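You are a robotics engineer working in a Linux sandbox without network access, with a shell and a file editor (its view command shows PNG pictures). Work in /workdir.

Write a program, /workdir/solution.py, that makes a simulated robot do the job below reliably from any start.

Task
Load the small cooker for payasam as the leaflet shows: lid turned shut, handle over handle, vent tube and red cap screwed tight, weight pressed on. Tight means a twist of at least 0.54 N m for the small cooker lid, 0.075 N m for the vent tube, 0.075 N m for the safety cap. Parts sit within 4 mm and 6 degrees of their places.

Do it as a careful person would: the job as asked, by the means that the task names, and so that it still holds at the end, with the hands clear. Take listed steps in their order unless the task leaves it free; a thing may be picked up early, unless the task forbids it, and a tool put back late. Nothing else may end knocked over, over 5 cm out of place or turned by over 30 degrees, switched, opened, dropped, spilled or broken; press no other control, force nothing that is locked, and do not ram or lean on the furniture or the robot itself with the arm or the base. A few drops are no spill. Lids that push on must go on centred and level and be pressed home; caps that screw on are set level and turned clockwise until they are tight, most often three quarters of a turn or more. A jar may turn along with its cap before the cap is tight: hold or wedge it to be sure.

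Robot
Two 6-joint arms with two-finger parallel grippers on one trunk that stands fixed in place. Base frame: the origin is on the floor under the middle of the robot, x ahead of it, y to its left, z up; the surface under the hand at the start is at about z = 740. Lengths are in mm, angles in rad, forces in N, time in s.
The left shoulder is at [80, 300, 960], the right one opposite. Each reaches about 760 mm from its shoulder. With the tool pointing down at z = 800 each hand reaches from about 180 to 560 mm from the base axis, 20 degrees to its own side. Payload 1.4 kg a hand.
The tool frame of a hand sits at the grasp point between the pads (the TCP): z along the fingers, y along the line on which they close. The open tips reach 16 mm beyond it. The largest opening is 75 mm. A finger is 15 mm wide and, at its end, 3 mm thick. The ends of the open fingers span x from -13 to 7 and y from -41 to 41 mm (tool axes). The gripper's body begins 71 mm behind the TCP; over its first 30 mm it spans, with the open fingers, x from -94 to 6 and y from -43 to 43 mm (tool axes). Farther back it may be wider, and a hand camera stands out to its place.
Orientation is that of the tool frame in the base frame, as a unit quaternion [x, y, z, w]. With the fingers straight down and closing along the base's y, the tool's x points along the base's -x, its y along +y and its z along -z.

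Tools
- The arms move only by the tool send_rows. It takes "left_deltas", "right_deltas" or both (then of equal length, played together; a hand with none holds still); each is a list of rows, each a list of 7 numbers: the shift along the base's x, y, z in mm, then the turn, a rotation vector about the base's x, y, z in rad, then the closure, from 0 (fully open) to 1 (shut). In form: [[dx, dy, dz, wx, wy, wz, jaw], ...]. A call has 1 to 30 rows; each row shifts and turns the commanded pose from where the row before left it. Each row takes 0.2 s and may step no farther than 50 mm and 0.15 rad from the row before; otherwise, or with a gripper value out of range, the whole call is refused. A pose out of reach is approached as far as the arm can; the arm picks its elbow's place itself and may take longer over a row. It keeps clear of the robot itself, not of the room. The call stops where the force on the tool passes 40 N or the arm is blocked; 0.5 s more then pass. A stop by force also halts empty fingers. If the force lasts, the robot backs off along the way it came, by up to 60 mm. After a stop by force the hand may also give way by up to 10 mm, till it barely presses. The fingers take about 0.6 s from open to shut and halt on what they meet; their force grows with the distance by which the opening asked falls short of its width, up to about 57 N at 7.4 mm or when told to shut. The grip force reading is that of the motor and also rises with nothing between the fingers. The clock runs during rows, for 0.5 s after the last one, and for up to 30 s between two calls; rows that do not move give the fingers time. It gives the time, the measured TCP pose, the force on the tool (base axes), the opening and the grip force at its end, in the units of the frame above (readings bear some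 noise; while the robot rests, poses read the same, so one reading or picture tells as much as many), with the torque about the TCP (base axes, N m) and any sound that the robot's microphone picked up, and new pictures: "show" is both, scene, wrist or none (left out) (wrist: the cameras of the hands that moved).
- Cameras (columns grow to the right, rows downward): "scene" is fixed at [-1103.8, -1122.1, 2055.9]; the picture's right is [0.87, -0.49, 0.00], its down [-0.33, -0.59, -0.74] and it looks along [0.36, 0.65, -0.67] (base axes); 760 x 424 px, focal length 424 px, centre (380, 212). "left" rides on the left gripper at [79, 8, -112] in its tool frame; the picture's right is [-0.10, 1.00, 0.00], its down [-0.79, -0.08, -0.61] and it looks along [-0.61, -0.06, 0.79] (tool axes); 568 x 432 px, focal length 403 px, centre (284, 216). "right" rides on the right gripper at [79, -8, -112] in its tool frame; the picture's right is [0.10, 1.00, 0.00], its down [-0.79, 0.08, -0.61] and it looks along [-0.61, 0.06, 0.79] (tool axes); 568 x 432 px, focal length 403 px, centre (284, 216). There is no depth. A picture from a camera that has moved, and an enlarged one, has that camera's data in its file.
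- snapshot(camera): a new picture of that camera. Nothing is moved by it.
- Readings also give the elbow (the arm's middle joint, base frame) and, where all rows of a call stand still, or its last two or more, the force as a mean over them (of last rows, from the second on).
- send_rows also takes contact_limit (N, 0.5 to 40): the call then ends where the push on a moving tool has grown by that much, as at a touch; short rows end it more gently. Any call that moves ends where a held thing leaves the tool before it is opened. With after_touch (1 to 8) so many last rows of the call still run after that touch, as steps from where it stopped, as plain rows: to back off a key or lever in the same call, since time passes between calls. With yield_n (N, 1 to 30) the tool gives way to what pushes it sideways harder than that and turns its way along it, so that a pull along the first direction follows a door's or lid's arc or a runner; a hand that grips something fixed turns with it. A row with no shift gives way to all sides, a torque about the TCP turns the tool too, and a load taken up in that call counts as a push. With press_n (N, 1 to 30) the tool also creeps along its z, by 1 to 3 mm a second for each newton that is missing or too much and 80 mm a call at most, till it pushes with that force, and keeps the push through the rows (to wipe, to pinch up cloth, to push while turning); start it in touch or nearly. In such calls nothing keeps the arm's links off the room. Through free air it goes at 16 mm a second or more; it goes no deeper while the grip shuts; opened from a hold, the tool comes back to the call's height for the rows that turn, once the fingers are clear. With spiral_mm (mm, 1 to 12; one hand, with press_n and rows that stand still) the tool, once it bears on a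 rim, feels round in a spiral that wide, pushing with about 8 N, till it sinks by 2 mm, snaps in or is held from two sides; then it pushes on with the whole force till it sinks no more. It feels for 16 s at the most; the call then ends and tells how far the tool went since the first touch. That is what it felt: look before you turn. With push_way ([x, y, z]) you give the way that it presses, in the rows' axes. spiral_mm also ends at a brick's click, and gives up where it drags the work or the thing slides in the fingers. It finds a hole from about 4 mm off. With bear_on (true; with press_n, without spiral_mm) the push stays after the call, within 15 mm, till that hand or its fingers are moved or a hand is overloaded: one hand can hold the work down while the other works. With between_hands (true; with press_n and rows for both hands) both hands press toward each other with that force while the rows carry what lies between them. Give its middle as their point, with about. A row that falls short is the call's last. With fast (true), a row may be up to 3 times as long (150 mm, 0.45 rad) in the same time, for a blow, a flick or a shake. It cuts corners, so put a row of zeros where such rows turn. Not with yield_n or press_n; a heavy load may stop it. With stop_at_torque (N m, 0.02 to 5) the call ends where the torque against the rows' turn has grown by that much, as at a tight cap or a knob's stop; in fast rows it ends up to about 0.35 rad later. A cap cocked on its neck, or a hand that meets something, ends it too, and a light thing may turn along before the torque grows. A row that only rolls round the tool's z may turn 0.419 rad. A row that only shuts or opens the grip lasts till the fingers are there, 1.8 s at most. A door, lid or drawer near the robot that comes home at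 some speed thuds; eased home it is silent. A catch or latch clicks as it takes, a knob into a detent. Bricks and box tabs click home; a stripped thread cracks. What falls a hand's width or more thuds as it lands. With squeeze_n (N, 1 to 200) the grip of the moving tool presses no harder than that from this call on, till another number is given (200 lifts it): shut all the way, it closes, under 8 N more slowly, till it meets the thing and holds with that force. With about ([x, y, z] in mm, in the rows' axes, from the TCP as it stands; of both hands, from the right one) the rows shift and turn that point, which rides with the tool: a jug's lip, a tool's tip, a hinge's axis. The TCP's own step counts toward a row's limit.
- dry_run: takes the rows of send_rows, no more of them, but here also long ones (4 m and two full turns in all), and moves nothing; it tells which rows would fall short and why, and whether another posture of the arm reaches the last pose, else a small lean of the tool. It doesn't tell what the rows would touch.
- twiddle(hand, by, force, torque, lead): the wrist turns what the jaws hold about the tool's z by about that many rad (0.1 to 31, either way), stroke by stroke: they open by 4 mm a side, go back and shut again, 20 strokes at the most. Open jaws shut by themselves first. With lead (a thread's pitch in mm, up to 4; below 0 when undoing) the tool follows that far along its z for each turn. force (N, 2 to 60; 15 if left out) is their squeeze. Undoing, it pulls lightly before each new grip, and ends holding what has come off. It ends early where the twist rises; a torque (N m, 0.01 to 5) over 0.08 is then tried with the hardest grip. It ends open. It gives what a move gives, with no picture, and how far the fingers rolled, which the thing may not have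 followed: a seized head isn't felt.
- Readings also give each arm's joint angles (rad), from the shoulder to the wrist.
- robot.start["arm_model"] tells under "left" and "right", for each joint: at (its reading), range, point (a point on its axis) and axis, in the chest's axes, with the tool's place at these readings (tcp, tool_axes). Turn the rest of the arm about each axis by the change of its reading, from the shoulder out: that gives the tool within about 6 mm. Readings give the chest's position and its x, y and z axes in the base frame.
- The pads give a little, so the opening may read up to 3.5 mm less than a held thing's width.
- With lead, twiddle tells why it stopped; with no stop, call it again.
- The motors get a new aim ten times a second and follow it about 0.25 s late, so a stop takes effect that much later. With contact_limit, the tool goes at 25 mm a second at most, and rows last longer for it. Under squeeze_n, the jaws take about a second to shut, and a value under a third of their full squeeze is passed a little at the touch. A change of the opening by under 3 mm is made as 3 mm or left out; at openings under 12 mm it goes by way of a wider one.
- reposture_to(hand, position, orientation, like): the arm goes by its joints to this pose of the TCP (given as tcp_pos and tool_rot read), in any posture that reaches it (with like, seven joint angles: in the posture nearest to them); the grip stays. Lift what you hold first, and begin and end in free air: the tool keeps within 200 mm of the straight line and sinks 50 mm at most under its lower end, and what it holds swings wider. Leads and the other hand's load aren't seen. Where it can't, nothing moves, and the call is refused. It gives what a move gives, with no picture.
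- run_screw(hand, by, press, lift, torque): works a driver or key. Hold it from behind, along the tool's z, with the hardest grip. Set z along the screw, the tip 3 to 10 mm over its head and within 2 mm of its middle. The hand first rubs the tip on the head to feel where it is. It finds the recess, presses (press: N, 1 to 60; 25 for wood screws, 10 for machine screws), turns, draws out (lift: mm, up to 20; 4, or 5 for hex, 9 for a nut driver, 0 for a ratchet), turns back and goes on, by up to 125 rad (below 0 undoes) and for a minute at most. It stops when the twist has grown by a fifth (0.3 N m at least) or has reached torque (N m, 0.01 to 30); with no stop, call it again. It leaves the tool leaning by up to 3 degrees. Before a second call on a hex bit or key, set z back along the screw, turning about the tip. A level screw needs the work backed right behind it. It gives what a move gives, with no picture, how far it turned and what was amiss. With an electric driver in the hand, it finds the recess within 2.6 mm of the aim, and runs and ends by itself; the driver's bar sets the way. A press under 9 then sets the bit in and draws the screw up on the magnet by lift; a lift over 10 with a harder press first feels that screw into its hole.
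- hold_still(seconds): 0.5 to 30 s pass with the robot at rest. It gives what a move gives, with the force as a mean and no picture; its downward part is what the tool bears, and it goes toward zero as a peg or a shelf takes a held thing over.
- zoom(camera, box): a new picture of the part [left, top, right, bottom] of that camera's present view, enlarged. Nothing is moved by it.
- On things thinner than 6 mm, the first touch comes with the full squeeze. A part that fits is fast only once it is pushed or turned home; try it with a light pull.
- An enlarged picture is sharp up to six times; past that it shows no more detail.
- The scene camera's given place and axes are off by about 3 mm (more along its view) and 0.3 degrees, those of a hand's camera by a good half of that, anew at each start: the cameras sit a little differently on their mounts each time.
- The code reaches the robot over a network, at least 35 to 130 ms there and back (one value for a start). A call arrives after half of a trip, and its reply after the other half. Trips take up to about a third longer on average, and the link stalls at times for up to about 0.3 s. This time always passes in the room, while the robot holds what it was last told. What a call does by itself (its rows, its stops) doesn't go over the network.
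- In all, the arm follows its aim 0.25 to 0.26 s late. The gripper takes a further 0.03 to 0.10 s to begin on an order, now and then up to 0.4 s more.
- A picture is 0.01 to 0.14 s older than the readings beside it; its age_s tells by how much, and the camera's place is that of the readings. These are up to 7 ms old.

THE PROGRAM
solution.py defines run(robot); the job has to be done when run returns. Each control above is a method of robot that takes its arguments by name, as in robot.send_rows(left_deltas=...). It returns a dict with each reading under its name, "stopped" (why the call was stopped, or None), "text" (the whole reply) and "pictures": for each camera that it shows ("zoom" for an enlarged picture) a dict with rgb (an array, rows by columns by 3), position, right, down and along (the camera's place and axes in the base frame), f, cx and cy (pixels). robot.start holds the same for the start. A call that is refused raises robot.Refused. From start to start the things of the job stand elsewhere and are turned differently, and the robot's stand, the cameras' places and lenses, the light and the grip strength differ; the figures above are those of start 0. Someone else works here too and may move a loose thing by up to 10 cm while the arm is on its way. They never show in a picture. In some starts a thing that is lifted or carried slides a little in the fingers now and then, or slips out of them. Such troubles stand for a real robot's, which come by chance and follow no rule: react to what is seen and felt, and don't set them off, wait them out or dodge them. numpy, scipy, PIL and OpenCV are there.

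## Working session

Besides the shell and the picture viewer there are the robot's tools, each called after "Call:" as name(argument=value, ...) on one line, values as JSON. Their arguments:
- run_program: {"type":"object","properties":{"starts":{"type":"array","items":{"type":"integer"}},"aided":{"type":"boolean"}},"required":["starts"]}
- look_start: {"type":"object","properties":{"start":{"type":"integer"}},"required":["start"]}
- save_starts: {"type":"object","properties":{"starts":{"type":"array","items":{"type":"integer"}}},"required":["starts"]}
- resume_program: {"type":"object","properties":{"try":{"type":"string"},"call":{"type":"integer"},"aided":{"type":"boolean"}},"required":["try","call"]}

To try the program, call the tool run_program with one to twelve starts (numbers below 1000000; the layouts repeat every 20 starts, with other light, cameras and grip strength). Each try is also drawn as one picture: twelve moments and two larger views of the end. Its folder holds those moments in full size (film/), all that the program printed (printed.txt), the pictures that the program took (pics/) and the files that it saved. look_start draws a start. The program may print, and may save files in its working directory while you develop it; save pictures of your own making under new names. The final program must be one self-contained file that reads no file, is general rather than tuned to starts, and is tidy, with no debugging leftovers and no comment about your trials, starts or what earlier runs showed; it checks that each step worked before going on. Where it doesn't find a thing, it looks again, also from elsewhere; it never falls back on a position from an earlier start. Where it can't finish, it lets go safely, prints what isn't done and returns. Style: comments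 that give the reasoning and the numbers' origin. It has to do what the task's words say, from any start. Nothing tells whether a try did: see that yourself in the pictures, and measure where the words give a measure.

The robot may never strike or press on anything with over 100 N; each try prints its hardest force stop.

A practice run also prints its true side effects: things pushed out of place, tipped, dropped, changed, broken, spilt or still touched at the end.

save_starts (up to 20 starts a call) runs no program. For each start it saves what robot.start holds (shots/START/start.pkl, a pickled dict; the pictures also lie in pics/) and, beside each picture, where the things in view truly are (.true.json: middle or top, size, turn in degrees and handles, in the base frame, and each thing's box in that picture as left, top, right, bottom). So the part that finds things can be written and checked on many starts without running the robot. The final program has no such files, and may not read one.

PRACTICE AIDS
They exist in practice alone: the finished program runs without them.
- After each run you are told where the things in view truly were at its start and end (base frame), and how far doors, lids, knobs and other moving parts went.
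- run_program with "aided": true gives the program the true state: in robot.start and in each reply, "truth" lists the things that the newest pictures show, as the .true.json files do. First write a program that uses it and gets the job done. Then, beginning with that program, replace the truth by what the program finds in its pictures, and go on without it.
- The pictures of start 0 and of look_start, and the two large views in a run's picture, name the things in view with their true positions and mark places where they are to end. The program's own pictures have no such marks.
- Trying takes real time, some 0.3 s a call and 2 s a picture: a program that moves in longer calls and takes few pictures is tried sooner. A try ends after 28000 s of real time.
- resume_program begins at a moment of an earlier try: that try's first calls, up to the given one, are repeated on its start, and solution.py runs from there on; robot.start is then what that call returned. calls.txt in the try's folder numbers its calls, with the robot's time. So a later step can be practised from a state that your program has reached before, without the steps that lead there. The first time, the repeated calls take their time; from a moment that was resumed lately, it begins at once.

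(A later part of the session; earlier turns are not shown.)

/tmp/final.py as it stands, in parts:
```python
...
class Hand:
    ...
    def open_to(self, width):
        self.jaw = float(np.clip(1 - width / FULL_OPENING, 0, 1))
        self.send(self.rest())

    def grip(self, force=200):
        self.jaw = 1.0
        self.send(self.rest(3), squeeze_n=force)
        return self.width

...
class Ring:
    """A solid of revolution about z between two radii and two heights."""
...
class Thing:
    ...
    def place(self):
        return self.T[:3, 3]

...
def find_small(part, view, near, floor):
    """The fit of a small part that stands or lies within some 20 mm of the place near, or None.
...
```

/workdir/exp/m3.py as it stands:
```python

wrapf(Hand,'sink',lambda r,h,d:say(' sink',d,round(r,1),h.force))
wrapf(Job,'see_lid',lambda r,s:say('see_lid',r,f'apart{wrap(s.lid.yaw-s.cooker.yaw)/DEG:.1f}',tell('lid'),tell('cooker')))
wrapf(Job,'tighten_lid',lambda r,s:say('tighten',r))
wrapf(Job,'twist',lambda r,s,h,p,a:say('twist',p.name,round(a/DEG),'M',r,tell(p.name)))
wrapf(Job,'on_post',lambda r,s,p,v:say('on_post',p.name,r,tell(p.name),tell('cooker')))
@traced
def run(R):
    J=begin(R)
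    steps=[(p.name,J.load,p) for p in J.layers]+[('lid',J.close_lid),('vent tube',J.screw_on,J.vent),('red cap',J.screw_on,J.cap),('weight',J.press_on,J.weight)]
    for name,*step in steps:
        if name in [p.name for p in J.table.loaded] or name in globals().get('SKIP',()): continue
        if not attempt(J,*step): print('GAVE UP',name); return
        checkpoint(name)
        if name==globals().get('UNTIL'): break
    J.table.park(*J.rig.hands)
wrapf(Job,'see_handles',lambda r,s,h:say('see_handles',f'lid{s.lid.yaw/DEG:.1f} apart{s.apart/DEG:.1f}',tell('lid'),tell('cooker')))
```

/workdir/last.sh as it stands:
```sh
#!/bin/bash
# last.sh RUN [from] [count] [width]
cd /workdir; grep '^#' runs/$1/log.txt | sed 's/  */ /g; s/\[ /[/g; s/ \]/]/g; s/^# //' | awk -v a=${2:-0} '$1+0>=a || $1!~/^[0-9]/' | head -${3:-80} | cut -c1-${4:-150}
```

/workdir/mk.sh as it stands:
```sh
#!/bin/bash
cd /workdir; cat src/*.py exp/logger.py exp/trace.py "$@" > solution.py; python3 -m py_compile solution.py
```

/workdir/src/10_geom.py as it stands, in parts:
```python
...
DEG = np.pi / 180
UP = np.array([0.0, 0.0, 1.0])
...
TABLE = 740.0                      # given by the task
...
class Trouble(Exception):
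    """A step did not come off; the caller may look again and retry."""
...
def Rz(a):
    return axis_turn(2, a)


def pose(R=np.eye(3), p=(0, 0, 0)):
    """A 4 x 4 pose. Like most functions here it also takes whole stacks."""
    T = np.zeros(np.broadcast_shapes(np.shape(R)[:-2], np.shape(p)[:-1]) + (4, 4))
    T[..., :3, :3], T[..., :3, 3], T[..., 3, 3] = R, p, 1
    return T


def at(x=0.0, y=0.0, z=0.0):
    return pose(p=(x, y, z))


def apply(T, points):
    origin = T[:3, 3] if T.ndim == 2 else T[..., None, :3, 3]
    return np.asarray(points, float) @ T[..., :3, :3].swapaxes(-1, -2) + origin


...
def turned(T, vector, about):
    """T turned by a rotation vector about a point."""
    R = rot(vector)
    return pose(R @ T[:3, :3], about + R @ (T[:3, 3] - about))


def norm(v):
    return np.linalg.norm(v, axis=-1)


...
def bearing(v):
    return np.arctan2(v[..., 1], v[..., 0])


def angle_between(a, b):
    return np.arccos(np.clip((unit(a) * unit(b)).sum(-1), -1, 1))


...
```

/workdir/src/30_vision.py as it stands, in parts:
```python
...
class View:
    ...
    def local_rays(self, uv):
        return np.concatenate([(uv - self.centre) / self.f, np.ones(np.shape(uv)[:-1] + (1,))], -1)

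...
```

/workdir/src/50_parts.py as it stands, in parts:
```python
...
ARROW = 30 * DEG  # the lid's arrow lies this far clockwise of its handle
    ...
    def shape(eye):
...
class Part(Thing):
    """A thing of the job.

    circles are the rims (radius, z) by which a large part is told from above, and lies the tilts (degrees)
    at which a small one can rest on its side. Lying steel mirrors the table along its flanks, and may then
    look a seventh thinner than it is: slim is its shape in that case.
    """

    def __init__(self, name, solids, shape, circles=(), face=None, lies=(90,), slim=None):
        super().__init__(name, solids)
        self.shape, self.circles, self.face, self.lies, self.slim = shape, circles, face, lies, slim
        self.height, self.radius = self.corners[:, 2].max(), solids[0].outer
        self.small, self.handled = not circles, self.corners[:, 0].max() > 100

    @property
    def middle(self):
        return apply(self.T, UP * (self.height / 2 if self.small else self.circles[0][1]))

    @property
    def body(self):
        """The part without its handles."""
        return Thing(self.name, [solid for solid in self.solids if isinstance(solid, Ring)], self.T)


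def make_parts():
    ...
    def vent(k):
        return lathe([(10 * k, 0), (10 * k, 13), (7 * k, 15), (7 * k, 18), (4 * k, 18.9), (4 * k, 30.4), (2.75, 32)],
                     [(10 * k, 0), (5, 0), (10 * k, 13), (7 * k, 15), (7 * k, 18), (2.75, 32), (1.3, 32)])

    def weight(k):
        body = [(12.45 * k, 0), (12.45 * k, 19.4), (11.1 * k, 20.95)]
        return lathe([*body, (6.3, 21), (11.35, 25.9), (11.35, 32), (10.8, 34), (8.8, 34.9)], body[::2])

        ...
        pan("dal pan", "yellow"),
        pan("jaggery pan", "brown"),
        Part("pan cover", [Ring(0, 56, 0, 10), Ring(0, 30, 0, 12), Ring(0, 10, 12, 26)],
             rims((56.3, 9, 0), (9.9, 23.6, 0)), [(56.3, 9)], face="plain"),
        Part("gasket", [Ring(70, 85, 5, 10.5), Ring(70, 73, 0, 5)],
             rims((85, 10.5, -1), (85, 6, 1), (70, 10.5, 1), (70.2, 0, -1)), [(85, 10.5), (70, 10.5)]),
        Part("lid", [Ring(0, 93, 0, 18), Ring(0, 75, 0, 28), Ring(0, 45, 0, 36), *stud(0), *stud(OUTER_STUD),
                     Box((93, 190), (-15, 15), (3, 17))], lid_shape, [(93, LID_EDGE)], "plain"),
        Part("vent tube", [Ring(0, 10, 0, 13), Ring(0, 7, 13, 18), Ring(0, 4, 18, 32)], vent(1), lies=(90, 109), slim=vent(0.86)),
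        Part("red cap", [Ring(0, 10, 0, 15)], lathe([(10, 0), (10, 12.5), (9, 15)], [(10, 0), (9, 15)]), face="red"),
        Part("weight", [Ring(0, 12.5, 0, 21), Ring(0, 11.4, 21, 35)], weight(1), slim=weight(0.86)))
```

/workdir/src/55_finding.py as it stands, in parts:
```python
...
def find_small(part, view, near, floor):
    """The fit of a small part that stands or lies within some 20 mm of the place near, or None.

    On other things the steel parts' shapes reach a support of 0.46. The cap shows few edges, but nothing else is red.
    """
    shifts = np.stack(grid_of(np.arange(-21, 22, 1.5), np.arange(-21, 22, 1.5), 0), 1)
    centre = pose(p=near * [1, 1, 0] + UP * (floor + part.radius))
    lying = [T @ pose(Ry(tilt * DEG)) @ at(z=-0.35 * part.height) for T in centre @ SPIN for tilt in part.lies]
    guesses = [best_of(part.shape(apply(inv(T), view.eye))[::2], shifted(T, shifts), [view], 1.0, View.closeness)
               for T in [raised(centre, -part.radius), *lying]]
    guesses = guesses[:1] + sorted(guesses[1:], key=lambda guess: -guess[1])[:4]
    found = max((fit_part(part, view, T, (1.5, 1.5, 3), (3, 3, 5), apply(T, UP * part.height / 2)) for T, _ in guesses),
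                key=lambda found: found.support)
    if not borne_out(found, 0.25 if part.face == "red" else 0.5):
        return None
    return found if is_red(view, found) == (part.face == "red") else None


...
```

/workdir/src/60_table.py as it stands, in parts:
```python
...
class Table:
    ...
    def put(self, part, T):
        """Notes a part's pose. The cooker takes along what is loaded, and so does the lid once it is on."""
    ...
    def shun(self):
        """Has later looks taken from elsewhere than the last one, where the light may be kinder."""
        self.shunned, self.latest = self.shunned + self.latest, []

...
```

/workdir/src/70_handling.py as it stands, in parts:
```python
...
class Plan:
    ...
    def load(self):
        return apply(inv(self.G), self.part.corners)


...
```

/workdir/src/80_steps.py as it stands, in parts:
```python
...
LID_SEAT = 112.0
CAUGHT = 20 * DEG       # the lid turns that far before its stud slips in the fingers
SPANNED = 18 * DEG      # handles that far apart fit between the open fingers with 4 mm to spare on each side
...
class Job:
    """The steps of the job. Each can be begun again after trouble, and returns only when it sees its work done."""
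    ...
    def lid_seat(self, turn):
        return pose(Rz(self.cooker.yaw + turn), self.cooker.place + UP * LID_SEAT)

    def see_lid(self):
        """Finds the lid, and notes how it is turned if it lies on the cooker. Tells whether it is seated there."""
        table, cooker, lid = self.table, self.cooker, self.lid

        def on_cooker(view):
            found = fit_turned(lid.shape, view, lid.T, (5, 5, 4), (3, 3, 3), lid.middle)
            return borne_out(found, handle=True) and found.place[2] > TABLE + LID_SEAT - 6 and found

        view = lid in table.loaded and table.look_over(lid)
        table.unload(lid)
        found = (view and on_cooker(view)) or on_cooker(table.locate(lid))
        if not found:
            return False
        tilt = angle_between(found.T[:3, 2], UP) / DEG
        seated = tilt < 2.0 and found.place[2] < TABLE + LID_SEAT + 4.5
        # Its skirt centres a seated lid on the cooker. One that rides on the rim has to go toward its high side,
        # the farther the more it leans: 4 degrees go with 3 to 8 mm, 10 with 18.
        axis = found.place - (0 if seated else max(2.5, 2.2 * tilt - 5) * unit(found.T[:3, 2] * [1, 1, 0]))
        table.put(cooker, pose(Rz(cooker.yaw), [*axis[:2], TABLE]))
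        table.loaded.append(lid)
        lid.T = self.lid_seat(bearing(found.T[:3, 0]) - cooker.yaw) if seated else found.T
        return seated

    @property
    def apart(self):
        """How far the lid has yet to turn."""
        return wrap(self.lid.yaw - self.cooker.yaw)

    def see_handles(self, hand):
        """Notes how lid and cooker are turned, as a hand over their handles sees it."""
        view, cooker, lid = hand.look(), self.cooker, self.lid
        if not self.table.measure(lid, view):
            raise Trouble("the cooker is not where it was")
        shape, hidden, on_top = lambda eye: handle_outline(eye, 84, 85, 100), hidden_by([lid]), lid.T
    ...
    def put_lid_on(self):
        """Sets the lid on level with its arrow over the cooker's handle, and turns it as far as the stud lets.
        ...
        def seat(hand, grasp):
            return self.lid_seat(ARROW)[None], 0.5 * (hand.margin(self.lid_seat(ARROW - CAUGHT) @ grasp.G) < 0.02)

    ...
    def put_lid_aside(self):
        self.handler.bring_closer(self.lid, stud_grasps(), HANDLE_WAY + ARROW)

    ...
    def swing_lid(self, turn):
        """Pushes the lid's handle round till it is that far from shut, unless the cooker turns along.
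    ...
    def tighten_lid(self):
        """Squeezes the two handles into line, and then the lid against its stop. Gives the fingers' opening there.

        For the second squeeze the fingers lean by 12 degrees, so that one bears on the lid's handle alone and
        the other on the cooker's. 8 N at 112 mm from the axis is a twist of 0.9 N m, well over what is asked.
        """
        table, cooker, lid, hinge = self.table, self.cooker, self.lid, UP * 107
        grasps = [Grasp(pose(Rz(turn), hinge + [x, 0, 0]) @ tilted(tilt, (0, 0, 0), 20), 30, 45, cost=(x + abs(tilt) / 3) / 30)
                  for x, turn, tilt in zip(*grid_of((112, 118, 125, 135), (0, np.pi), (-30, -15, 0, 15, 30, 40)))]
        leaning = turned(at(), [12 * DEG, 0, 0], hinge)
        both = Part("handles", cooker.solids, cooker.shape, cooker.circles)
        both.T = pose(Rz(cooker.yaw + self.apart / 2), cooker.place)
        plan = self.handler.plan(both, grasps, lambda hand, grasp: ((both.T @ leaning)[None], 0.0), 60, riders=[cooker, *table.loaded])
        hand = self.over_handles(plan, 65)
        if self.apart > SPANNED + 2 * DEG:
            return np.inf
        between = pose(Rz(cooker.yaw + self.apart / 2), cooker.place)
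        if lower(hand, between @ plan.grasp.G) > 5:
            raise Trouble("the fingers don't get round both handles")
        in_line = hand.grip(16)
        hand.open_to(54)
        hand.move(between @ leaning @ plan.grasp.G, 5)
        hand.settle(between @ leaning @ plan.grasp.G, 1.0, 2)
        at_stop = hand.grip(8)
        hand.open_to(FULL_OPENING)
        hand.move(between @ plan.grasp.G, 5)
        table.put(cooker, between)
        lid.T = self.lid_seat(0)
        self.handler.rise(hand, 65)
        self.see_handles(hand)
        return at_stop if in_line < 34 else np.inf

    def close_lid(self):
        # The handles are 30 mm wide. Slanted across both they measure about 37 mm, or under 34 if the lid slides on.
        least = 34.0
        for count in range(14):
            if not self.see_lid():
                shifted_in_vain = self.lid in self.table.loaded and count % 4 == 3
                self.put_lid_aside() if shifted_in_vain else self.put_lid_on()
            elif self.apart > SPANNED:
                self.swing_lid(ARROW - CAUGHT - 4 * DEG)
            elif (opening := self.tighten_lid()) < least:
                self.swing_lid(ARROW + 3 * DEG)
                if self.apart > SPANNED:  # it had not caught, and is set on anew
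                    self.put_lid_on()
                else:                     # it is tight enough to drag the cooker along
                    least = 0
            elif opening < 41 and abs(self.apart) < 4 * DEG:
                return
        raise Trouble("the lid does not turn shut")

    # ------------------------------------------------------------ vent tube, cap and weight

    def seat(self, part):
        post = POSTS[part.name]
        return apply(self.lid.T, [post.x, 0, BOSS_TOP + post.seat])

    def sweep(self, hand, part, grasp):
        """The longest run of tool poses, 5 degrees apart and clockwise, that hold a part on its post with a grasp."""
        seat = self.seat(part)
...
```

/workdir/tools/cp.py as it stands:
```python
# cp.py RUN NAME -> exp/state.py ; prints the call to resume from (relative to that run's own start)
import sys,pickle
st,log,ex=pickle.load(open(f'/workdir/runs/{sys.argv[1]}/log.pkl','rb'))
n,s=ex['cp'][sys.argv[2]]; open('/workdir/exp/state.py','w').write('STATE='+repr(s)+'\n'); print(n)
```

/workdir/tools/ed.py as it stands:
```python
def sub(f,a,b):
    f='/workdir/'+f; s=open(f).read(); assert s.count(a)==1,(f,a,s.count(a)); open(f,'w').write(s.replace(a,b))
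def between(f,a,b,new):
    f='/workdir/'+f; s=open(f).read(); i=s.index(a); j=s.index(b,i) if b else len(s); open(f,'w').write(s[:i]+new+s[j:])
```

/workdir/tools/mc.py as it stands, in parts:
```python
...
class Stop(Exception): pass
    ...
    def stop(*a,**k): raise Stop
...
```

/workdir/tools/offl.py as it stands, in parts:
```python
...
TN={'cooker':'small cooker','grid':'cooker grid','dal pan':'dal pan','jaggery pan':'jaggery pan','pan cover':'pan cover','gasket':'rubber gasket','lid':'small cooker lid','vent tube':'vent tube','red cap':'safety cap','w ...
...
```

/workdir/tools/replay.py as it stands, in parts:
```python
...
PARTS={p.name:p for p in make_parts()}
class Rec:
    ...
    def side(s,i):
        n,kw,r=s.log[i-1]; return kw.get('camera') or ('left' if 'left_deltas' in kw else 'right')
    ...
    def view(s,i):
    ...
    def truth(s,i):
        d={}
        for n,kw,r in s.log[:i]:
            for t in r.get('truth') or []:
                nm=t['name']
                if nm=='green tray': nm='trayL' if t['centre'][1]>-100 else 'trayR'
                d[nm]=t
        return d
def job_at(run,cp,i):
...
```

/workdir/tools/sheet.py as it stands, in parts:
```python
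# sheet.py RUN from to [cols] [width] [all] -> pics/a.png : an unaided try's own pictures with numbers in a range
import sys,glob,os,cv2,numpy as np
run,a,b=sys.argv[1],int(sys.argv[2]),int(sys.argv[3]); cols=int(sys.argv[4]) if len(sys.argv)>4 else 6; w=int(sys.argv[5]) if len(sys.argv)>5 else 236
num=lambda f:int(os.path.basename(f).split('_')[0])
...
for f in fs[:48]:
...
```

```bash
cd /workdir && ./last.sh 067_start210 391 12 140; echo; ./last.sh 067_start216 283 12 140; echo; python3 - <<'EOF'
import glob,re
rows=[]
for f in sorted(glob.glob('runs/0[456]*/log.txt')):
    L=[l for l in open(f) if l.startswith('#')]
    s=''
    for l in L:
        m=re.search(r'see_lid (\w+) apart(\S+) TRUE\[\s*(\S+)\s+(\S+)\s+(\S+?)\s*\] y(\S+) t(\S+)',l)
        if m and float(m[5])>100: s+=f" {m[1][0]}{float(m[2]):.0f}"+('' if float(m[5])<113.5 and float(m[7])<1 else f'(t{m[7]})')
        m=re.search(r'tighten (\S+)',l)
        if m: s+=f' o{m[1]}'
    if s: rows.append(f[5:8]+'_'+f.split('start')[1].split('/')[0]+s)
print(' | '.join(rows[-64:]))
EOF
```

```text
391 lower 4.3 [-3.4 6.1 11.1]
399 fit on_cooker lid r s0.53 n123 d[1.84 0.29 -0.1] tilt2.9 err[1.93 -0.46 -0.1]
399 fit on_cooker lid r s0.61 n152 d[-0.28 0.2 -0.22] tilt2.5 err[1.65 -0.26 -0.32]
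399 see_lid False apart25.5 TRUE[0.59 0.07 112.] y167 t0 TRUE[341.18 -149.87 740.] y141 t0
399 plan lid right 2.43 pick[345. -149. 910.] z[-0.03 -0.03 -1.] place[341. -152. 910.] z[0. 0. -1.] w7.8
403 fit fit_large lid r s0.35 n74 d[3.81 1.21 0.09] tilt2.5 err[5.46 0.95 -0.23]
403 TROUBLE the lid is not where it was
406 fit on_cooker lid r s0.66 n138 d[1.76 -2. 1.02] tilt0.4 err[3.4 -2.26 0.7]
406 see_lid True apart25.9 TRUE[0.59 0.07 112.] y167 t0 TRUE[341.18 -149.87 740.] y141 t0
406 plan lid right 3.00 pick[208. -121. 876.] z[0. 0. -1.] place[227. -76. 876.] z[0. 0. -1.] w30.0
410 fit fit_large lid r s0.61 n69 d[1.97 1.34 -1.01] tilt0.0 err[5.38 -0.93 -1.01]
410 fit see_handles <lambda> r s0.55 n31 d[0.05 0.04 0.7] tilt0.0 

283 lower 2.1 [1.4 -1.2 3.1]
291 fit on_cooker lid r s0.52 n119 d[1.76 -2.06 -0.12] tilt1.8 err[1.92 -1.8 -0.12]
291 fit on_cooker lid r s0.66 n154 d[0.02 0.17 -0.14] tilt2.4 err[1.94 -1.63 -0.26]
291 see_lid False apart24.2 TRUE[0.43 0.22 112.] y164 t0 TRUE[341.71 -110.45 740.] y140 t0
291 plan lid right 2.36 pick[345. -110. 910.] z[-0.02 -0.03 -1.] place[343. -114. 910.] z[0. 0. -1.] w7.8
295 fit fit_large lid r s0.42 n89 d[1.08 1.85 1.59] tilt2.4 err[3.02 0.22 1.33]
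297 fit fit_large lid r s0.34 n67 d[0.54 1.08 0.86] tilt2.4 err[3.56 1.3 0.6]
297 TROUBLE the lid is not where it was
301 fit on_cooker lid r s0.64 n131 d[-0.48 -1.29 0.97] tilt0.8 err[2.53 -1.07 0.71]
301 see_lid True apart23.1 TRUE[0.43 0.22 112.] y164 t0 TRUE[341.71 -110.45 740.] y140 t0
301 plan lid left 3.00 pick[209. -74. 876.] z[0. 0. -1.] place[226. -35. 876.] z[0. 0. -1.] w30.0
306 fit fit_large lid l s0.58 n60 d[-2.04 3.01 -0.31] tilt0.0 err[0.49 1.94 -0.31]

043_36 T30 T12 oTrue | 043_48 T30 T8 oTrue | 045_47 T30 T9 oTrue | 046_50 T30 T5 oTrue | 046_53 T30 T12 oTrue | 046_54 T30 T8 oFalse T-4 oFalse T-1 oFalse T-1 oFalse T-1 oFalse T-1 oFalse T-1 oFalse T-1 oFalse T-1 oFalse T-1 oFalse T-1 oFalse T-1 oFalse T-0 oFalse T-1 oFalse T-0 oFalse T-1 oFalse T-1 oFalse T-1 oFalse T-0 oTrue | 046_56 T29 T11 oTrue | 046_67 T30 T10 oTrue | 046_68 T31 T13 oTrue | 049_54 F30(t10) F31(t8) F12(t4) F-74(t4) F-62(t4) T24 T10 o35.5 | 050_62 T26 T5 o36.6 | 050_65 T26 T11 T12 o35.9 | 050_71 T22 T5 o37.8 | 050_72 T24 T11 o37.4 | 050_81 T25 T5 o37.8 | 050_84 T22 T14 o38.1 | 050_87 T24 T11 o36.9 | 051_100 T24 T12 o35.7 | 051_113 T25 T11 o35.7 | 051_114 T23 T12 o35.5 | 051_115 T25 T5 o37.5 | 052_123 T25 T11 o37.7 | 052_126 F24 T24 T5 o35.6 | 052_128 T24 T6 o38.4 | 052_130 T26 T5 o39.8 | 052_136 T21 T11 o35.5 | 052_137 T25 T12 o37.4 | 052_138 T25 T5 o36.3 | 052_139 T26 T12 o36.1 | 058_148 T22 T12 o35.0 | 058_149 T22 T5 o37.4 | 058_150 T28 T5 o39.5 | 058_151 T22 T5 o35.3 | 058_152 T24 T11 o35.3 | 058_153 T26 T12 o38.2 | 058_155 T24 F10 T30 T10 o37.4 | 067_210 F26 T26 T5 o38.2 | 067_215 T24 T12 o35.6 | 067_216 F24 T23 T12 o36.3
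```

```bash
cd /workdir && ./last.sh 049_start54 0 400 120 | grep "on_cooker\|see_lid" | head -14; echo; n=$(grep "see_lid False apart1[01]\|see_lid False apart9" runs/058_start155/log.txt | head -1 | awk '{print $2}'); ./last.sh 058_start155 $n 22 120; python3 tools/sheet.py 066_start210 680 1000 8 176 | cut -c1-20
```

```text
7 fit on_cooker lid l s0.80 n180 d[-0.01 0.04 -0.07] tilt0.8 err[2.12 -0.6 -0.07]
7 see_lid False apart131.0 TRUE[107.68 447.26 4.] y-88 t0 TRUE[423.65 -0.29 740.] y142 t0
47 fit on_cooker lid r s0.71 n170 d[2.24 1.43 7.42] tilt9.5 err[5.03 4.79 2.42]
47 see_lid False apart29.9 TRUE[-3.24 -18.22 117.] y171 t10 TRUE[423.65 -0.29 740.] y142 t0
73 fit on_cooker lid r s0.53 n131 d[-0.91 1.61 7.45] tilt7.6 err[4.37 4.19 2.45]
80 fit on_cooker lid l s0.72 n183 d[0. -0.01 -0.] tilt7.7 err[2.73 4.92 0.52]
80 see_lid False apart30.6 TRUE[-1.24 -14.22 117.] y171 t8 TRUE[423.65 -0.29 740.] y142 t0
111 fit on_cooker lid l s0.59 n140 d[-1.48 2.95 4.94] tilt4.0 err[3.1 3.3 -0.06]
114 fit on_cooker lid l s0.60 n142 d[-0.05 0.04 0.04] tilt4.0 err[3.24 3.8 -0.15]
114 see_lid False apart11.5 TRUE[0.62 -8.05 117.] y170 t4 TRUE[423.65 -0.29 740.] y142 t0
162 fit on_cooker lid l s0.59 n136 d[-0.06 0.07 0.09] tilt3.8 err[1.95 2.66 0.31]
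162 see_lid False apart-74.2 TRUE[0.62 -8.05 117.] y170 t4 TRUE[423.65 -0.29 740.] y142 t0
258 fit on_cooker lid l s0.70 n161 d[0.07 -0. -0.11] tilt4.0 err[2.87 3.86 0.34]
258 see_lid False apart-62.1 TRUE[0.62 -8.05 117.] y170 t4 TRUE[423.65 -0.29 740.] y142 t0

431 fit on_cooker lid r s0.64 n134 d[-3.56 -4.42 0.43] tilt2.5 err[3.39 -2.13 0.43]
431 see_lid False apart10.0 TRUE[0.34 0.01 112.] y150 t0 TRUE[339.23 -67.01 740.] y139 t0
431 plan lid right 2.31 pick[345. -71. 911.] z[-0.03 0.03 -1.] place[341. -68. 910.] z[0. 0. -1.] w7.8
434 fit fit_large lid r s0.41 n94 d[0.24 -1.68 1.17] tilt2.5 err[3.63 -3.81 1.61]
438 fit fit_large lid r s0.45 n99 d[0.5 -0.68 1.85] tilt2.5 err[4.13 -4.5 2.28]
442 lower 0.8 [0.4 0.6 3.4]
443 sink 3 0.5 [2.3 2.4 9.2]
444 grip 7.0 [-0.6 2.2 10.5]
446 fit regard lid r s0.59 n113 d[1.93 1.83 -0.2] tilt1.3 err[2.34 -2.98 3.83]
446 fit regard lid r s0.51 n99 d[1.78 1.37 -0.34] tilt0.4 err[2.19 -3.43 3.69]
446 fit regard lid r s0.70 n133 d[1.9 1.79 -0.21] tilt1.2 err[2.31 -3.01 3.82]
453 lower 3.4 [-0.8 0.6 6.1]
459 fit on_cooker lid r s0.51 n107 d[0.49 0.51 0.48] tilt0.5 err[3.22 -0.81 0.48]
459 fit on_cooker lid r s0.60 n126 d[0.09 -0.13 0.35] tilt0.4 err[3.31 -0.94 0.83]
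459 see_lid True apart30.2 TRUE[0.41 -0.03 112.] y170 t0 TRUE[338.86 -68.3 740.] y159 t0
459 plan lid left 3.00 pick[204. -44. 876.] z[0. 0. -1.] place[227. 10. 876.] z[0. 0. -1.] w30.0
464 fit fit_large lid l s0.68 n77 d[1.68 2.32 0.59] tilt0.0 err[4.99 1.38 0.59]
464 fit see_handles <lambda> l s0.43 n20 d[-0.07 0.07 -0.18] tilt0.0 
464 see_handles lid171.1 apart11.2 TRUE[0.41 -0.03 112.] y170 t0 TRUE[338.86 -68.3 740.] y159 t0
469 lower 1.0 [-1.3 2.2 -0.3]
474 fit fit_large lid l s0.56 n64 d[2.05 1.14 -0.15] tilt0.0 err[7.04 2.52 -0.15]
474 fit see_handles <lambda> l s0.67 n35 d[0.02 0.22 -0.1] tilt0.0 
51 [680, 685, 690, 6
```

View /workdir/pics/a.png

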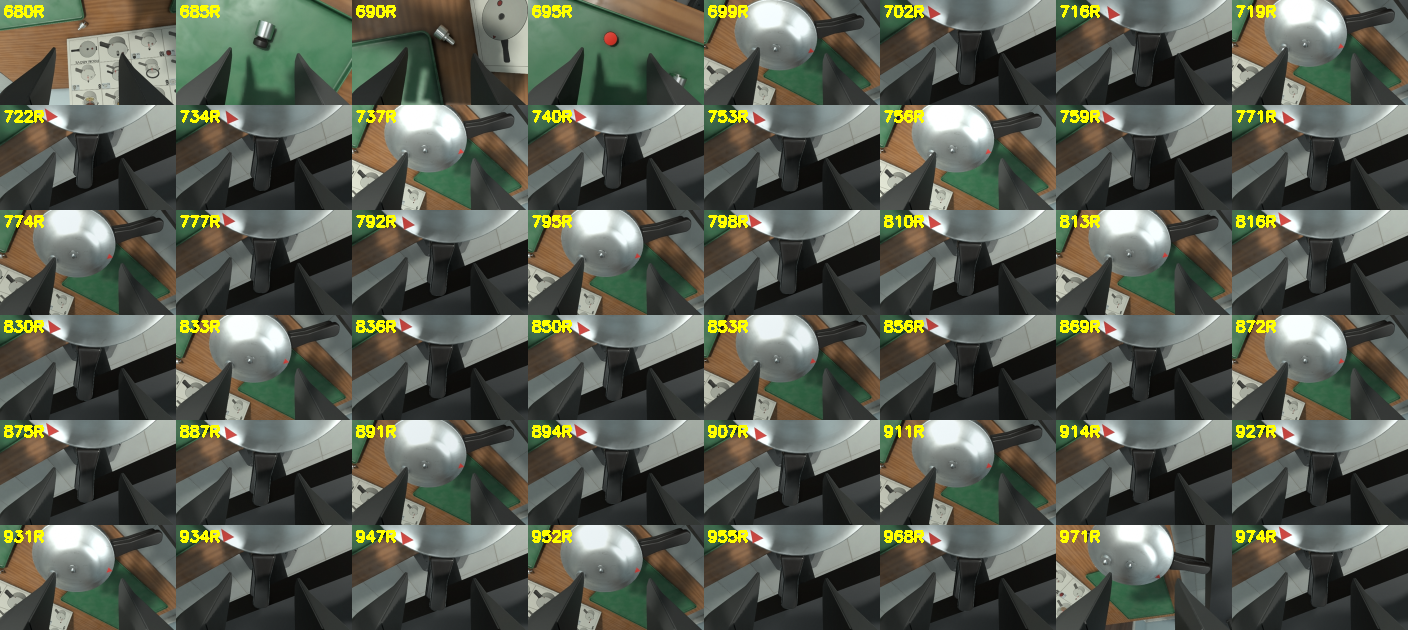

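```bash
cd /workdir && python3 tools/sheet.py 066_start216 425 490 8 176 | cut -c1-10; cp pics/a.png /tmp/a1.png; python3 - <<'EOF'
import glob,os,cv2,numpy as np
num=lambda f:int(os.path.basename(f).split('_')[0])
z=sorted(glob.glob('runs/067_start215/pics/*zoom*.png'),key=num)[:8]
a=cv2.imread('/tmp/a1.png'); ims=[cv2.resize(cv2.imread(f),(352,268),interpolation=cv2.INTER_AREA) for f in z]
cv2.imwrite('pics/a.png',np.vstack([a,np.hstack(ims[:4]),np.hstack(ims[4:])]))
EOF
```

```text
10 [425, 4
```

View /workdir/pics/a.png

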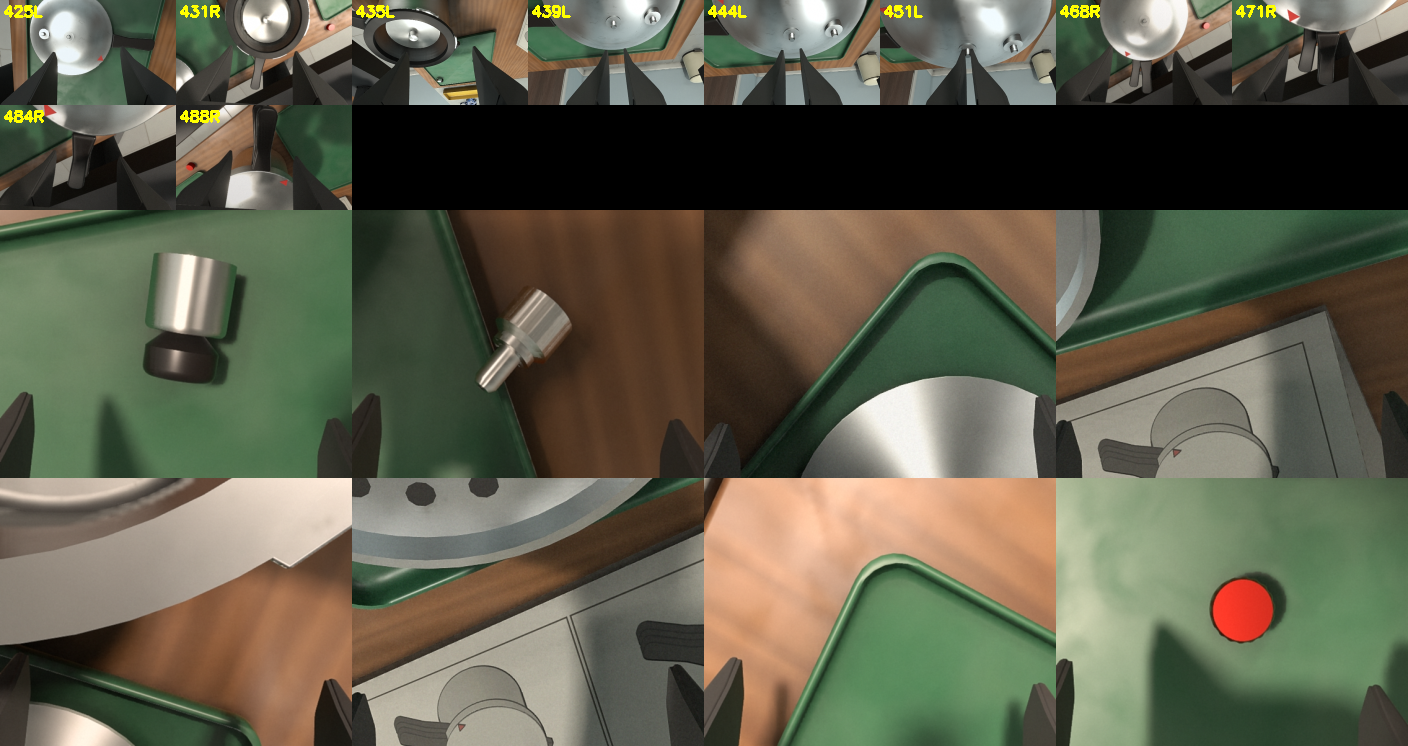

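```bash
cd /workdir && ls shots | wc -l && python3 - <<'EOF'
import glob,json,collections,pickle,os
seen={}
for f in glob.glob('shots/*/pics/*.true.json')+glob.glob('shots/*/*.true.json'):
    n=f.split('/')[1]; d=json.load(open(f)); d=d if isinstance(d,list) else d.get('things',d)
    for t in d:
        if t['name'] in('vent tube','safety cap','whistle weight'): seen[(n,t['name'])]=t
print(len(seen), next(iter(seen.values())))
c=collections.defaultdict(list)
for (n,name),t in seen.items(): c[name].append((t.get('tilt'),round(t['centre'][2])))
for k,v in c.items(): print(k,sorted(collections.Counter(v).items()))
EOF
cat tools/replay.py; sed -n 14,40p tools/offl.py
```

```text
20
56 {'name': 'vent tube', 'centre': [561.0, -349.0, 754.0], 'size': [20.0, 20.0, 32.0], 'yaw': 112.0, 'tilt': 90, 'foot_top_z': [740.0, 768.0]}
vent tube [((74, 754), 1), ((90, 750), 9), ((90, 754), 8)]
safety cap [((0, 747), 1), ((0, 751), 18)]
whistle weight [((90, 752), 3), ((90, 756), 16)]
import sys; sys.path.insert(0,'/workdir/tools')
from offl import *
PARTS={p.name:p for p in make_parts()}
class Rec:
    "a logged run; views are rebuilt with the logged calibration. Call numbers count from 1."
    def __init__(s,run):
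        s.start,s.log,s.extra=pickle.load(open(f'/workdir/runs/{run}/log.pkl','rb')); s.rig=Rig(FakeRobot(s.start))
        for h,c in zip(s.rig.hands,s.extra['cal']): h.offsets,h.stand,h.mount=c[0],c[1] if np.ndim(c[1])==2 else pose(p=c[1]),c[2]
    def side(s,i):
        n,kw,r=s.log[i-1]; return kw.get('camera') or ('left' if 'left_deltas' in kw else 'right')
    def shots(s): return [i+1 for i,(n,kw,r) in enumerate(s.log) if n=='snapshot' or kw.get('show')]
    def view(s,i):
        n,kw,r=s.log[i-1]; h=getattr(s.rig,s.side(i)); j=i-1
        while 'left_tcp_pos' not in s.log[j][2]: j-=1
        s.rig.reply=s.log[j][2]
        h.whole=s.log[max(c for c in s.shots() if c<=i and s.side(c)==h.side)-1][2]['pictures'][h.side]
        v=View(h,r['pictures']['zoom' if n=='zoom' else h.side])
        for f in s.extra.get('fits',[]):
            if f[0]==i: h.stand=shifted(h.stand,f[4][:3,3]-v.eye); v.update(); break
        return v
    def fits(s,i): return [f for f in s.extra['fits'] if f[0]==i]
    def survey(s): return [s.view(i) for i in s.shots()[:16]]
    def truth(s,i):
        d={}
        for n,kw,r in s.log[:i]:
            for t in r.get('truth') or []:
                nm=t['name']
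                if nm=='green tray': nm='trayL' if t['centre'][1]>-100 else 'trayR'
                d[nm]=t
        return d
def job_at(run,cp,i):
    "a Job with the state of a checkpoint and the readings of call i"
    R=Rec(run); J=Job(FakeRobot(R.start)); t=J.table; s=pickle.loads(R.extra['cp'][cp][1]); j=i-1
    while 'left_tcp_pos' not in R.log[j][2]: j-=1
    J.rig.reply=R.log[j][2]
    for h,c in zip(J.rig.hands,s['cal']): h.offsets,h.stand,h.mount,h.drift,h.jaw=c; h.whole=R.start['pictures'][h.side]
    for p,T in zip(t.parts,s['T']): p.T=T
    t.loaded=[p for n in s['loaded'] for p in t.parts if p.name==n]; t.trays=s['trays']; t.top=s['top']
    t.furniture=[Thing("tray", TRAY_SOLIDS, pose(Rz(yaw), (x, y, TABLE))) for x, y, yaw in t.trays]
    if s['leaflet']: t.leaflet=Thing('leaflet',[Box(*np.array(s['leaflet'][:2]).T)],s['leaflet'][2])
    return R,J
    tr=sorted([x for x in LAYOUTS[n] if x['name']=='green tray'],key=lambda x:-x['centre'][1])
    t.trays=np.array([[*x['centre'][:2],x['yaw']*DEG+np.pi/2] for x in tr])
    t.furniture=[Thing("tray", TRAY_SOLIDS, pose(Rz(yaw), (x, y, TABLE))) for x, y, yaw in t.trays]
    x0=t.trays[1][0]-185; t.top=np.array([[x0,t.trays[1][1]-250],[x0+700,t.trays[1][1]-250],[x0+700,t.trays[0][1]+250],[x0,t.trays[0][1]+250]])
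    if 'cooker leaflet' in d:
        l=d['cooker leaflet']; t.leaflet=Thing('leaflet',[Box((0,60),(-210,210),(0,328))],pose(Rz(l['yaw']*DEG+np.pi/2),[*l['centre'][:2],740])@at(-96)@pose(Ry(36*DEG)))
    return J
```

```bash
cd /workdir && cat > /tmp/v.py <<'EOF'
import sys; sys.path.insert(0,'/workdir/tools')
from replay import *
import json,glob,time
for f in glob.glob('/workdir/shots/*/pics/*.true.json')+glob.glob('/workdir/shots/*/*.true.json'):
    d=json.load(open(f)); d=d if isinstance(d,list) else d.get('things',d)
    for t in d:
        if t['name']=='vent tube' and t['tilt']!=90: print(f,t['centre'],t['yaw'],t['tilt'])
R=Rec('067_start215'); t=R.truth(48)['vent tube']; print(t)
for call in (48,123,196):
    v=R.view(call); P=PARTS['vent tube']
    for lies in [(90,109),(72,90,109)]:
        P.lies=lies; t0=time.time(); import solution as S
        old=S.borne_out; f=None
        g=find_small.__globals__; ob=g['borne_out']; g['borne_out']=lambda *a,**k:True
        f=find_small(P,v,np.array(t['centre'],float)+[3,-2,0],740.); g['borne_out']=ob
        print(call,lies,f and (round(f.support,2),f.count,round(angle_between(f.T[:3,2],UP)/DEG),round(bearing(f.T[:3,2])/DEG),apply(f.T,UP*16).round(1)),round(time.time()-t0,1))
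EOF
python3 /tmp/v.py; head -3 tools/offl.py; grep -l . runs/*_start{15,35,55,75,95,115,135,155}/log.txt 2>/dev/null | while read f; do echo $f $(grep "small vent tube" $f | head -3 | cut -c1-70); done
```

```text
/workdir/shots/15/pics/000_scene.true.json [596.0, -363.0, 754.0] 23.0 74
/workdir/shots/15/pics/000_right.true.json [596.0, -363.0, 754.0] 23.0 74
/workdir/shots/15/pics/000_left.true.json [596.0, -363.0, 754.0] 23.0 74
{'name': 'vent tube', 'centre': [596.0, -363.0, 754.0], 'size': [20.0, 20.0, 32.0], 'yaw': 23.0, 'tilt': 74, 'foot_top_z': [740.0, 768.0]}
48 (90, 109) (0.47, 103, 84, -146, array([ 602.2, -362. ,  759.5])) 1.8
48 (72, 90, 109) (0.62, 149, 74, -148, array([ 601.3, -362.2,  756.8])) 2.1
123 (90, 109) (0.44, 104, 84, -150, array([ 600.2, -364.7,  755.7])) 1.8
123 (72, 90, 109) (0.66, 160, 74, -148, array([ 600.1, -365.2,  758. ])) 2.1
196 (90, 109) (0.35, 60, 106, 32, array([ 618.9, -353.9,  750.1])) 1.8
196 (72, 90, 109) (0.46, 113, 76, -147, array([ 603.4, -363.7,  755.1])) 2.4
import sys; sys.path.insert(0,'/workdir/tools')
from dev import *
exec(open('/workdir/exp/truths.py').read(),globals())
runs/051_start115/log.txt # 43 small vent tube # 48 small vent tube # 53 small vent tube
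runs/058_start155/log.txt # 44 small vent tube # 49 small vent tube # 54 small vent tube
```

```bash
cd /workdir && cat tools/smallset.py; head -8 tools/dev.py
```

```text
# collects identify() close-ups from the logs: (run, call, near, truths)
import sys,glob,re,os; sys.path.insert(0,'/workdir/tools')
from replay import *
TN={'vent tube':'vent tube','red cap':'safety cap','weight':'whistle weight'}
out=[]
for d in sorted(glob.glob('/workdir/runs/0[34]*')):
    run=os.path.basename(d)
    if not os.path.exists(d+'/log.pkl'): continue
    calls=sorted({int(m.group(1)) for l in open(d+'/log.txt') if (m:=re.match(r'# (\d+) +small',l))})
    if not calls: continue
    try: r=Rec(run)
    except Exception as e: print(run,e); continue
    for i in calls:
        try: v=r.view(i)
        except Exception as e: print(run,i,e); continue
        t=r.truth(i); near=v.on_plane([v.rgb.shape[1]/2,v.rgb.shape[0]/2],752.)
        tr={n:(np.array(t[k]['centre'],float),t[k]['tilt']) for n,k in TN.items() if k in t and norm(np.array(t[k]['centre'])-near)<40}
        out.append((run,i,near,tr))
pickle.dump(out,open('/tmp/smallset.pkl','wb')); print(len(out),sum(bool(o[3]) for o in out))
from collections import Counter; print(Counter((o[0]) for o in out))
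import glob, pickle, sys, time
import numpy as np
np.set_printoptions(suppress=True,precision=2,linewidth=200)
for f in sorted(glob.glob('/workdir/src/*.py')): exec(compile(open(f).read(),f,'exec'),globals())
class FakeRobot:
    def __init__(s,st): s.start=st
def sheet(ims,cols,name,scale=1.0,flip=True):
    h,w=ims[0].shape[:2]; rows=(len(ims)+cols-1)//cols
```

```bash
cd /workdir && cat > /tmp/t2.py <<'EOF'
import sys; sys.path.insert(0,'tools')
from ed import *
sub('src/50_parts.py','''    circles are the rims (radius, z) by which a large part is told from above, and lies the tilts (degrees)
    at which a small one can rest on its side. Lying steel mirrors the table along its flanks, and may then
    look a seventh thinner than it is: slim is its shape in that case.
''','''    circles are the rims (radius, z) by which a large part is told from above, and lies the tilts (degrees)
    at which a small one can rest on its side: level, or with an end on a tray's rim or sunk to the table.
    Lying steel mirrors the table along its flanks, and may then look a seventh thinner than it is:
    slim is its shape in that case.
''')
sub('src/50_parts.py','''        Part("vent tube", [Ring(0, 10, 0, 13), Ring(0, 7, 13, 18), Ring(0, 4, 18, 32)], vent(1), lies=(90, 109), slim=vent(0.86)),
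''','''        Part("vent tube", [Ring(0, 10, 0, 13), Ring(0, 7, 13, 18), Ring(0, 4, 18, 32)], vent(1),
             lies=(74, 90, 109), slim=vent(0.86)),
''')
sub('src/50_parts.py','''weight(1), slim=weight(0.86)))''','''weight(1), lies=(76, 90, 104), slim=weight(0.86)))''')
sub('src/55_finding.py','''key=lambda guess: -guess[1])[:4]''','''key=lambda guess: -guess[1])[:3 + len(part.lies)]''')
EOF
python3 /tmp/t2.py; cat > tools/smallreg.py <<'EOF'
import sys,glob,re,os; sys.path.insert(0,'/workdir/tools')
from replay import *
for run in sys.argv[1:]:
    d='/workdir/runs/'+run
    old={}
    for l in open(d+'/log.txt'):
        m=re.match(r'# (\d+) +small (vent tube|weight)( s(\S+))?',l)
        if m: old[int(m[1]),m[2]]=float(m[4] or 0)
    r=Rec(run); calls=sorted({c for c,_ in old})[:9]
    for i in calls:
        v=r.view(i); t=r.truth(i); ray=v.camera[:3,:3]@v.local_rays(np.array(v.pixels.shape[1::-1])/2); near=v.eye+ray*(752-v.eye[2])/ray[2]
        for n in ('vent tube','weight'):
            x=t.get(TN[n]); there=x is not None and norm(np.array(x['centre'])-near)<28
            f=find_small(PARTS[n],v,near,x['foot_top_z'][0] if there else 744.)
            print(run,i,n.split()[0],'there' if there else 'absent',old.get((i,n),-1),f'{f.support:.2f}' if f else 0,*((f'{angle_between(f.T[:3,2],UP)/DEG:.0f}',x['tilt'],f"{norm((apply(f.T,UP*PARTS[n].height/2)-x['centre'])[:2]):.0f}") if f and there else ()),flush=True)
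EOF
ls -d runs/05[0128]_* runs/067_* | xargs -n1 basename | tr '\n' ' ' > /tmp/runs.txt; wc -w /tmp/runs.txt
(export OMP_NUM_THREADS=1 OPENBLAS_NUM_THREADS=1; cat /tmp/runs.txt | xargs -n1 -P2 python3 tools/smallreg.py > /tmp/reg.txt 2>/tmp/reg.err) &
sleep 5; echo started
```

```text
39 /tmp/runs.txt
started
```

```bash
cd /workdir && python3 - <<'EOF'
import glob,re
out=[]
for f in sorted(glob.glob('runs/0[56]*/log.txt')):
    last=None
    for l in open(f):
        m=re.search(r'fit see_handles <lambda> (\w) s(\S+) n(\d+)',l)
        if m: last=m
        m=re.search(r'see_handles lid(\S+) apart(\S+) TRUE\[.*?\] y(\S+) t\S+ TRUE\[.*?\] y(\S+) ',l)
        if m and last: out.append((int((float(m[3])-float(m[4])+180)%360-180),float(last[2]),int(last[3]),float(m[2])))
import numpy as np
for lo,hi in((-9,3),(4,9),(10,17),(18,40)):
    o=[x for x in out if lo<=x[0]<=hi]; print((lo,hi),len(o)); print('  ',' '.join(f'{s:.2f}/{n}'+(f'({a:.0f}v{t})' if abs(a-t)>2.5 else '') for t,s,n,a in sorted(o,key=lambda x:x[2])[(-12 if hi<4 else 0):(None if hi<4 else 12)]))
g=[]
for f in sorted(glob.glob('runs/0[56]*/log.txt')):
    L=[l for l in open(f) if l.startswith('#')]
    for i,l in enumerate(L):
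        m=re.search(r' tighten (\S+)',l)
        if m:
            gr=[x.split()[3] for x in L[max(0,i-9):i] if ' grip ' in x]; y=re.findall(r' y(\S+) t',L[i-1]); g.append(f"{'/'.join(gr[-2:])}({float(y[0])-float(y[1]):.0f})" if len(y)==2 else '')
print(' '.join(g))
EOF
wc -l /tmp/reg.txt; tail -3 /tmp/reg.err
```

```text
(-9, 3) 29
   0.13/4 0.08/4 0.08/4 0.08/4 0.10/5 0.12/5 0.12/6 0.13/6 0.15/7 0.14/7 0.19/8 0.50/9
(4, 9) 0
   
(10, 17) 60
   0.20/11(6v12) 0.27/12 0.24/12(6v11) 0.24/12(6v12) 0.25/14(6v14) 0.26/14(6v12) 0.28/15(6v13) 0.43/16 0.31/17(6v13) 0.30/17(6v13) 0.35/19(6v13) 0.37/20(6v13)
(18, 40) 29
   0.20/11 0.20/11 0.24/13 0.24/13 0.25/14 0.25/14 0.29/16 0.31/17 0.31/17 0.35/17 0.33/18 0.32/20
31.0/36.6(0) 30.9/35.9(-1) 31.0/37.8(0) 31.2/37.4(0) 31.0/37.8(0) 31.1/38.1(1) 30.8/36.9(-1) 30.7/35.7(-1) 31.3/35.7(-1) 30.7/35.5(-1) 31.0/37.5(0) 31.4/37.7(0) 30.7/35.6(-1) 31.0/38.4(1) 32.0/39.8(1) 30.7/35.5(-1) 31.1/37.4(0) 31.0/36.3(0) 31.9/36.1(-1) 31.0/35.0(-1) 31.3/37.4(0) 31.9/39.5(1) 31.2/35.3(-1) 29.9/35.3(-1) 31.7/38.2(0) 31.6/37.4(1) 31.0/38.2(1) 31.2/35.6(-1) 31.1/36.3(0)
47 /tmp/reg.txt
```

```bash
cd /workdir && cat > /tmp/t3.py <<'EOF'
import sys; sys.path.insert(0,'tools')
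from ed import *
f='src/80_steps.py'
sub(f,'''        tilt = angle_between(found.T[:3, 2], UP) / DEG
        seated = tilt < 2.0 and found.place[2] < TABLE + LID_SEAT + 4.5
''','''        # Seated, it may seem to lean by 3 degrees and to lie 1 mm high. Riding, it leans by 4 or more and lies 5 mm high.
        tilt, height = angle_between(found.T[:3, 2], UP) / DEG, max(found.place[2] - TABLE - LID_SEAT, 0)
        seated = height < 4.5 and tilt + height < 6
''')
sub(f,'''    @property
    def apart(self):
''','''    def lid_is_seated(self):
        """A lid that seems to ride gets a second look from elsewhere, since one that has caught must not be pulled at."""
        seated = self.see_lid()
        if not seated and self.lid in self.table.loaded:
            self.table.shun()
            seated = self.see_lid()
        return seated

    @property
    def apart(self):
''')
sub(f,'''        """Squeezes the two handles into line, and then the lid against its stop. Gives the fingers' opening there.

        For the second squeeze the fingers lean by 12 degrees, so that one bears on the lid's handle alone and
        the other on the cooker's. 8 N at 112 mm from the axis is a twist of 0.9 N m, well over what is asked.
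        """
''','''        """Squeezes the two handles into line, and then the lid against its stop. Gives the fingers' opening there.

        For the second squeeze the fingers lean by 20 degrees, so that one bears on the lid's handle alone and
        the other on the cooker's. 10 N at 112 mm from the axis is a twist of 1 N m, well over what is asked.
        """
''')
sub(f,'''leaning = turned(at(), [12 * DEG, 0, 0], hinge)''','''leaning = turned(at(), [20 * DEG, 0, 0], hinge)''')
sub(f,'''        in_line = hand.grip(16)
        hand.open_to(54)
''','''        hand.grip(16)
        hand.open_to(60)
''')
sub(f,'''        at_stop = hand.grip(8)
''','''        at_stop = hand.grip(10)
''')
sub(f,'''        return at_stop if in_line < 34 else np.inf
''','''        return at_stop
''')
between(f,'''    def close_lid(self):''','''    # ------------------------------------------------------------ vent tube''','''    def close_lid(self):
        """Gets the lid on and turned against its stop.

        Slanted across both handles in line the fingers are 42 mm apart, and 1.85 mm more for each degree that the
        lid stops short. If its lugs have not caught, it meets no stop and slides on till they are 33 mm apart.
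        """
        for count in range(14):
            if not self.lid_is_seated():
                shifted_in_vain = self.lid in self.table.loaded and count % 4 == 3
                self.put_lid_aside() if shifted_in_vain else self.put_lid_on()
            elif self.apart > SPANNED:
                self.swing_lid(ARROW - CAUGHT - 4 * DEG)
            elif (opening := self.tighten_lid()) < 36:
                self.swing_lid(ARROW + 3 * DEG)
                self.put_lid_on()
            elif opening < 50 and abs(self.apart) < 5 * DEG:
                return
        raise Trouble("the lid does not turn shut")

''')
EOF
python3 /tmp/t3.py; cat > /tmp/p.py <<'EOF'
import sys; sys.path.insert(0,'/workdir/tools')
from replay import *
R,J=job_at('067_start216','lid',339); t=J.table; c=J.cooker
class Stop(Exception): pass
def oh(plan,h): raise Stop(plan)
J.over_handles=oh
for x,y in((325,-160),(345,-110),(340,-30),(345,20),(420,0),(420,-130)):
    s=''
    for yaw in (110,125,140,155):
        t.put(c,pose(Rz(yaw*DEG),(x,y,740))); J.lid.T=J.lid_seat(12*DEG)
        try: J.tighten_lid()
        except Stop as e: p=e.args[0]; s+=f' | {yaw}: '+(f'{p.hand.side[0]} {p.good:.2f} x{p.grasp.G[0,3]:.0f} t{angle_between(p.pick[:3,2],-UP)/DEG:.0f}' if p else 'NONE')
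    print(x,y,s)
EOF
python3 /tmp/p.py; wc -l /tmp/reg.txt
```

```text
325 -160  | 110: r -1.07 x112 t15 | 125: r -1.07 x112 t0 | 140: r -1.22 x112 t15 | 155: l -1.70 x118 t15
345 -110  | 110: l -1.27 x117 t30 | 125: l -1.27 x117 t30 | 140: r -1.21 x112 t0 | 155: r -0.99 x112 t0
340 -30  | 110: l -1.27 x117 t30 | 125: l -1.28 x117 t30 | 140: l -1.41 x125 t15 | 155: l -1.41 x125 t15
345 20  | 110: l -1.27 x117 t30 | 125: l -1.27 x117 t30 | 140: l -1.41 x125 t15 | 155: l -1.41 x125 t15
420 0  | 110: l -1.27 x117 t30 | 125: l -1.27 x117 t30 | 140: l -1.27 x117 t30 | 155: l -1.27 x117 t30
420 -130  | 110: l -1.27 x117 t30 | 125: l -1.27 x117 t30 | 140: l -1.27 x117 t30 | 155: r -1.13 x110 t30
85 /tmp/reg.txt
```

```bash
cd /workdir && cat > exp/miss.py <<'EOF'

_plo=Job.put_lid_on; _cnt=[0]
def _forced(s):
    global ARROW
    _cnt[0]+=1; keep=ARROW; seat=s.lid_seat
    if _cnt[0]==1: s.lid_seat=lambda turn: seat(turn-14*DEG) if abs(turn-keep)<1e-6 else seat(turn)
    try: _plo(s)
    finally: s.__dict__.pop('lid_seat',None)
Job.put_lid_on=_forced
EOF
python3 tools/cp.py 067_start216 gasket && echo "UNTIL='lid'" > /tmp/u.py && ./mk.sh exp/state.py exp/miss.py /tmp/u.py exp/m3.py && echo built; free -m | head -2
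```

```text
251
built
               total        used        free      shared  buff/cache   available
Mem:            3984        1022        1936          13        1288        2961
```

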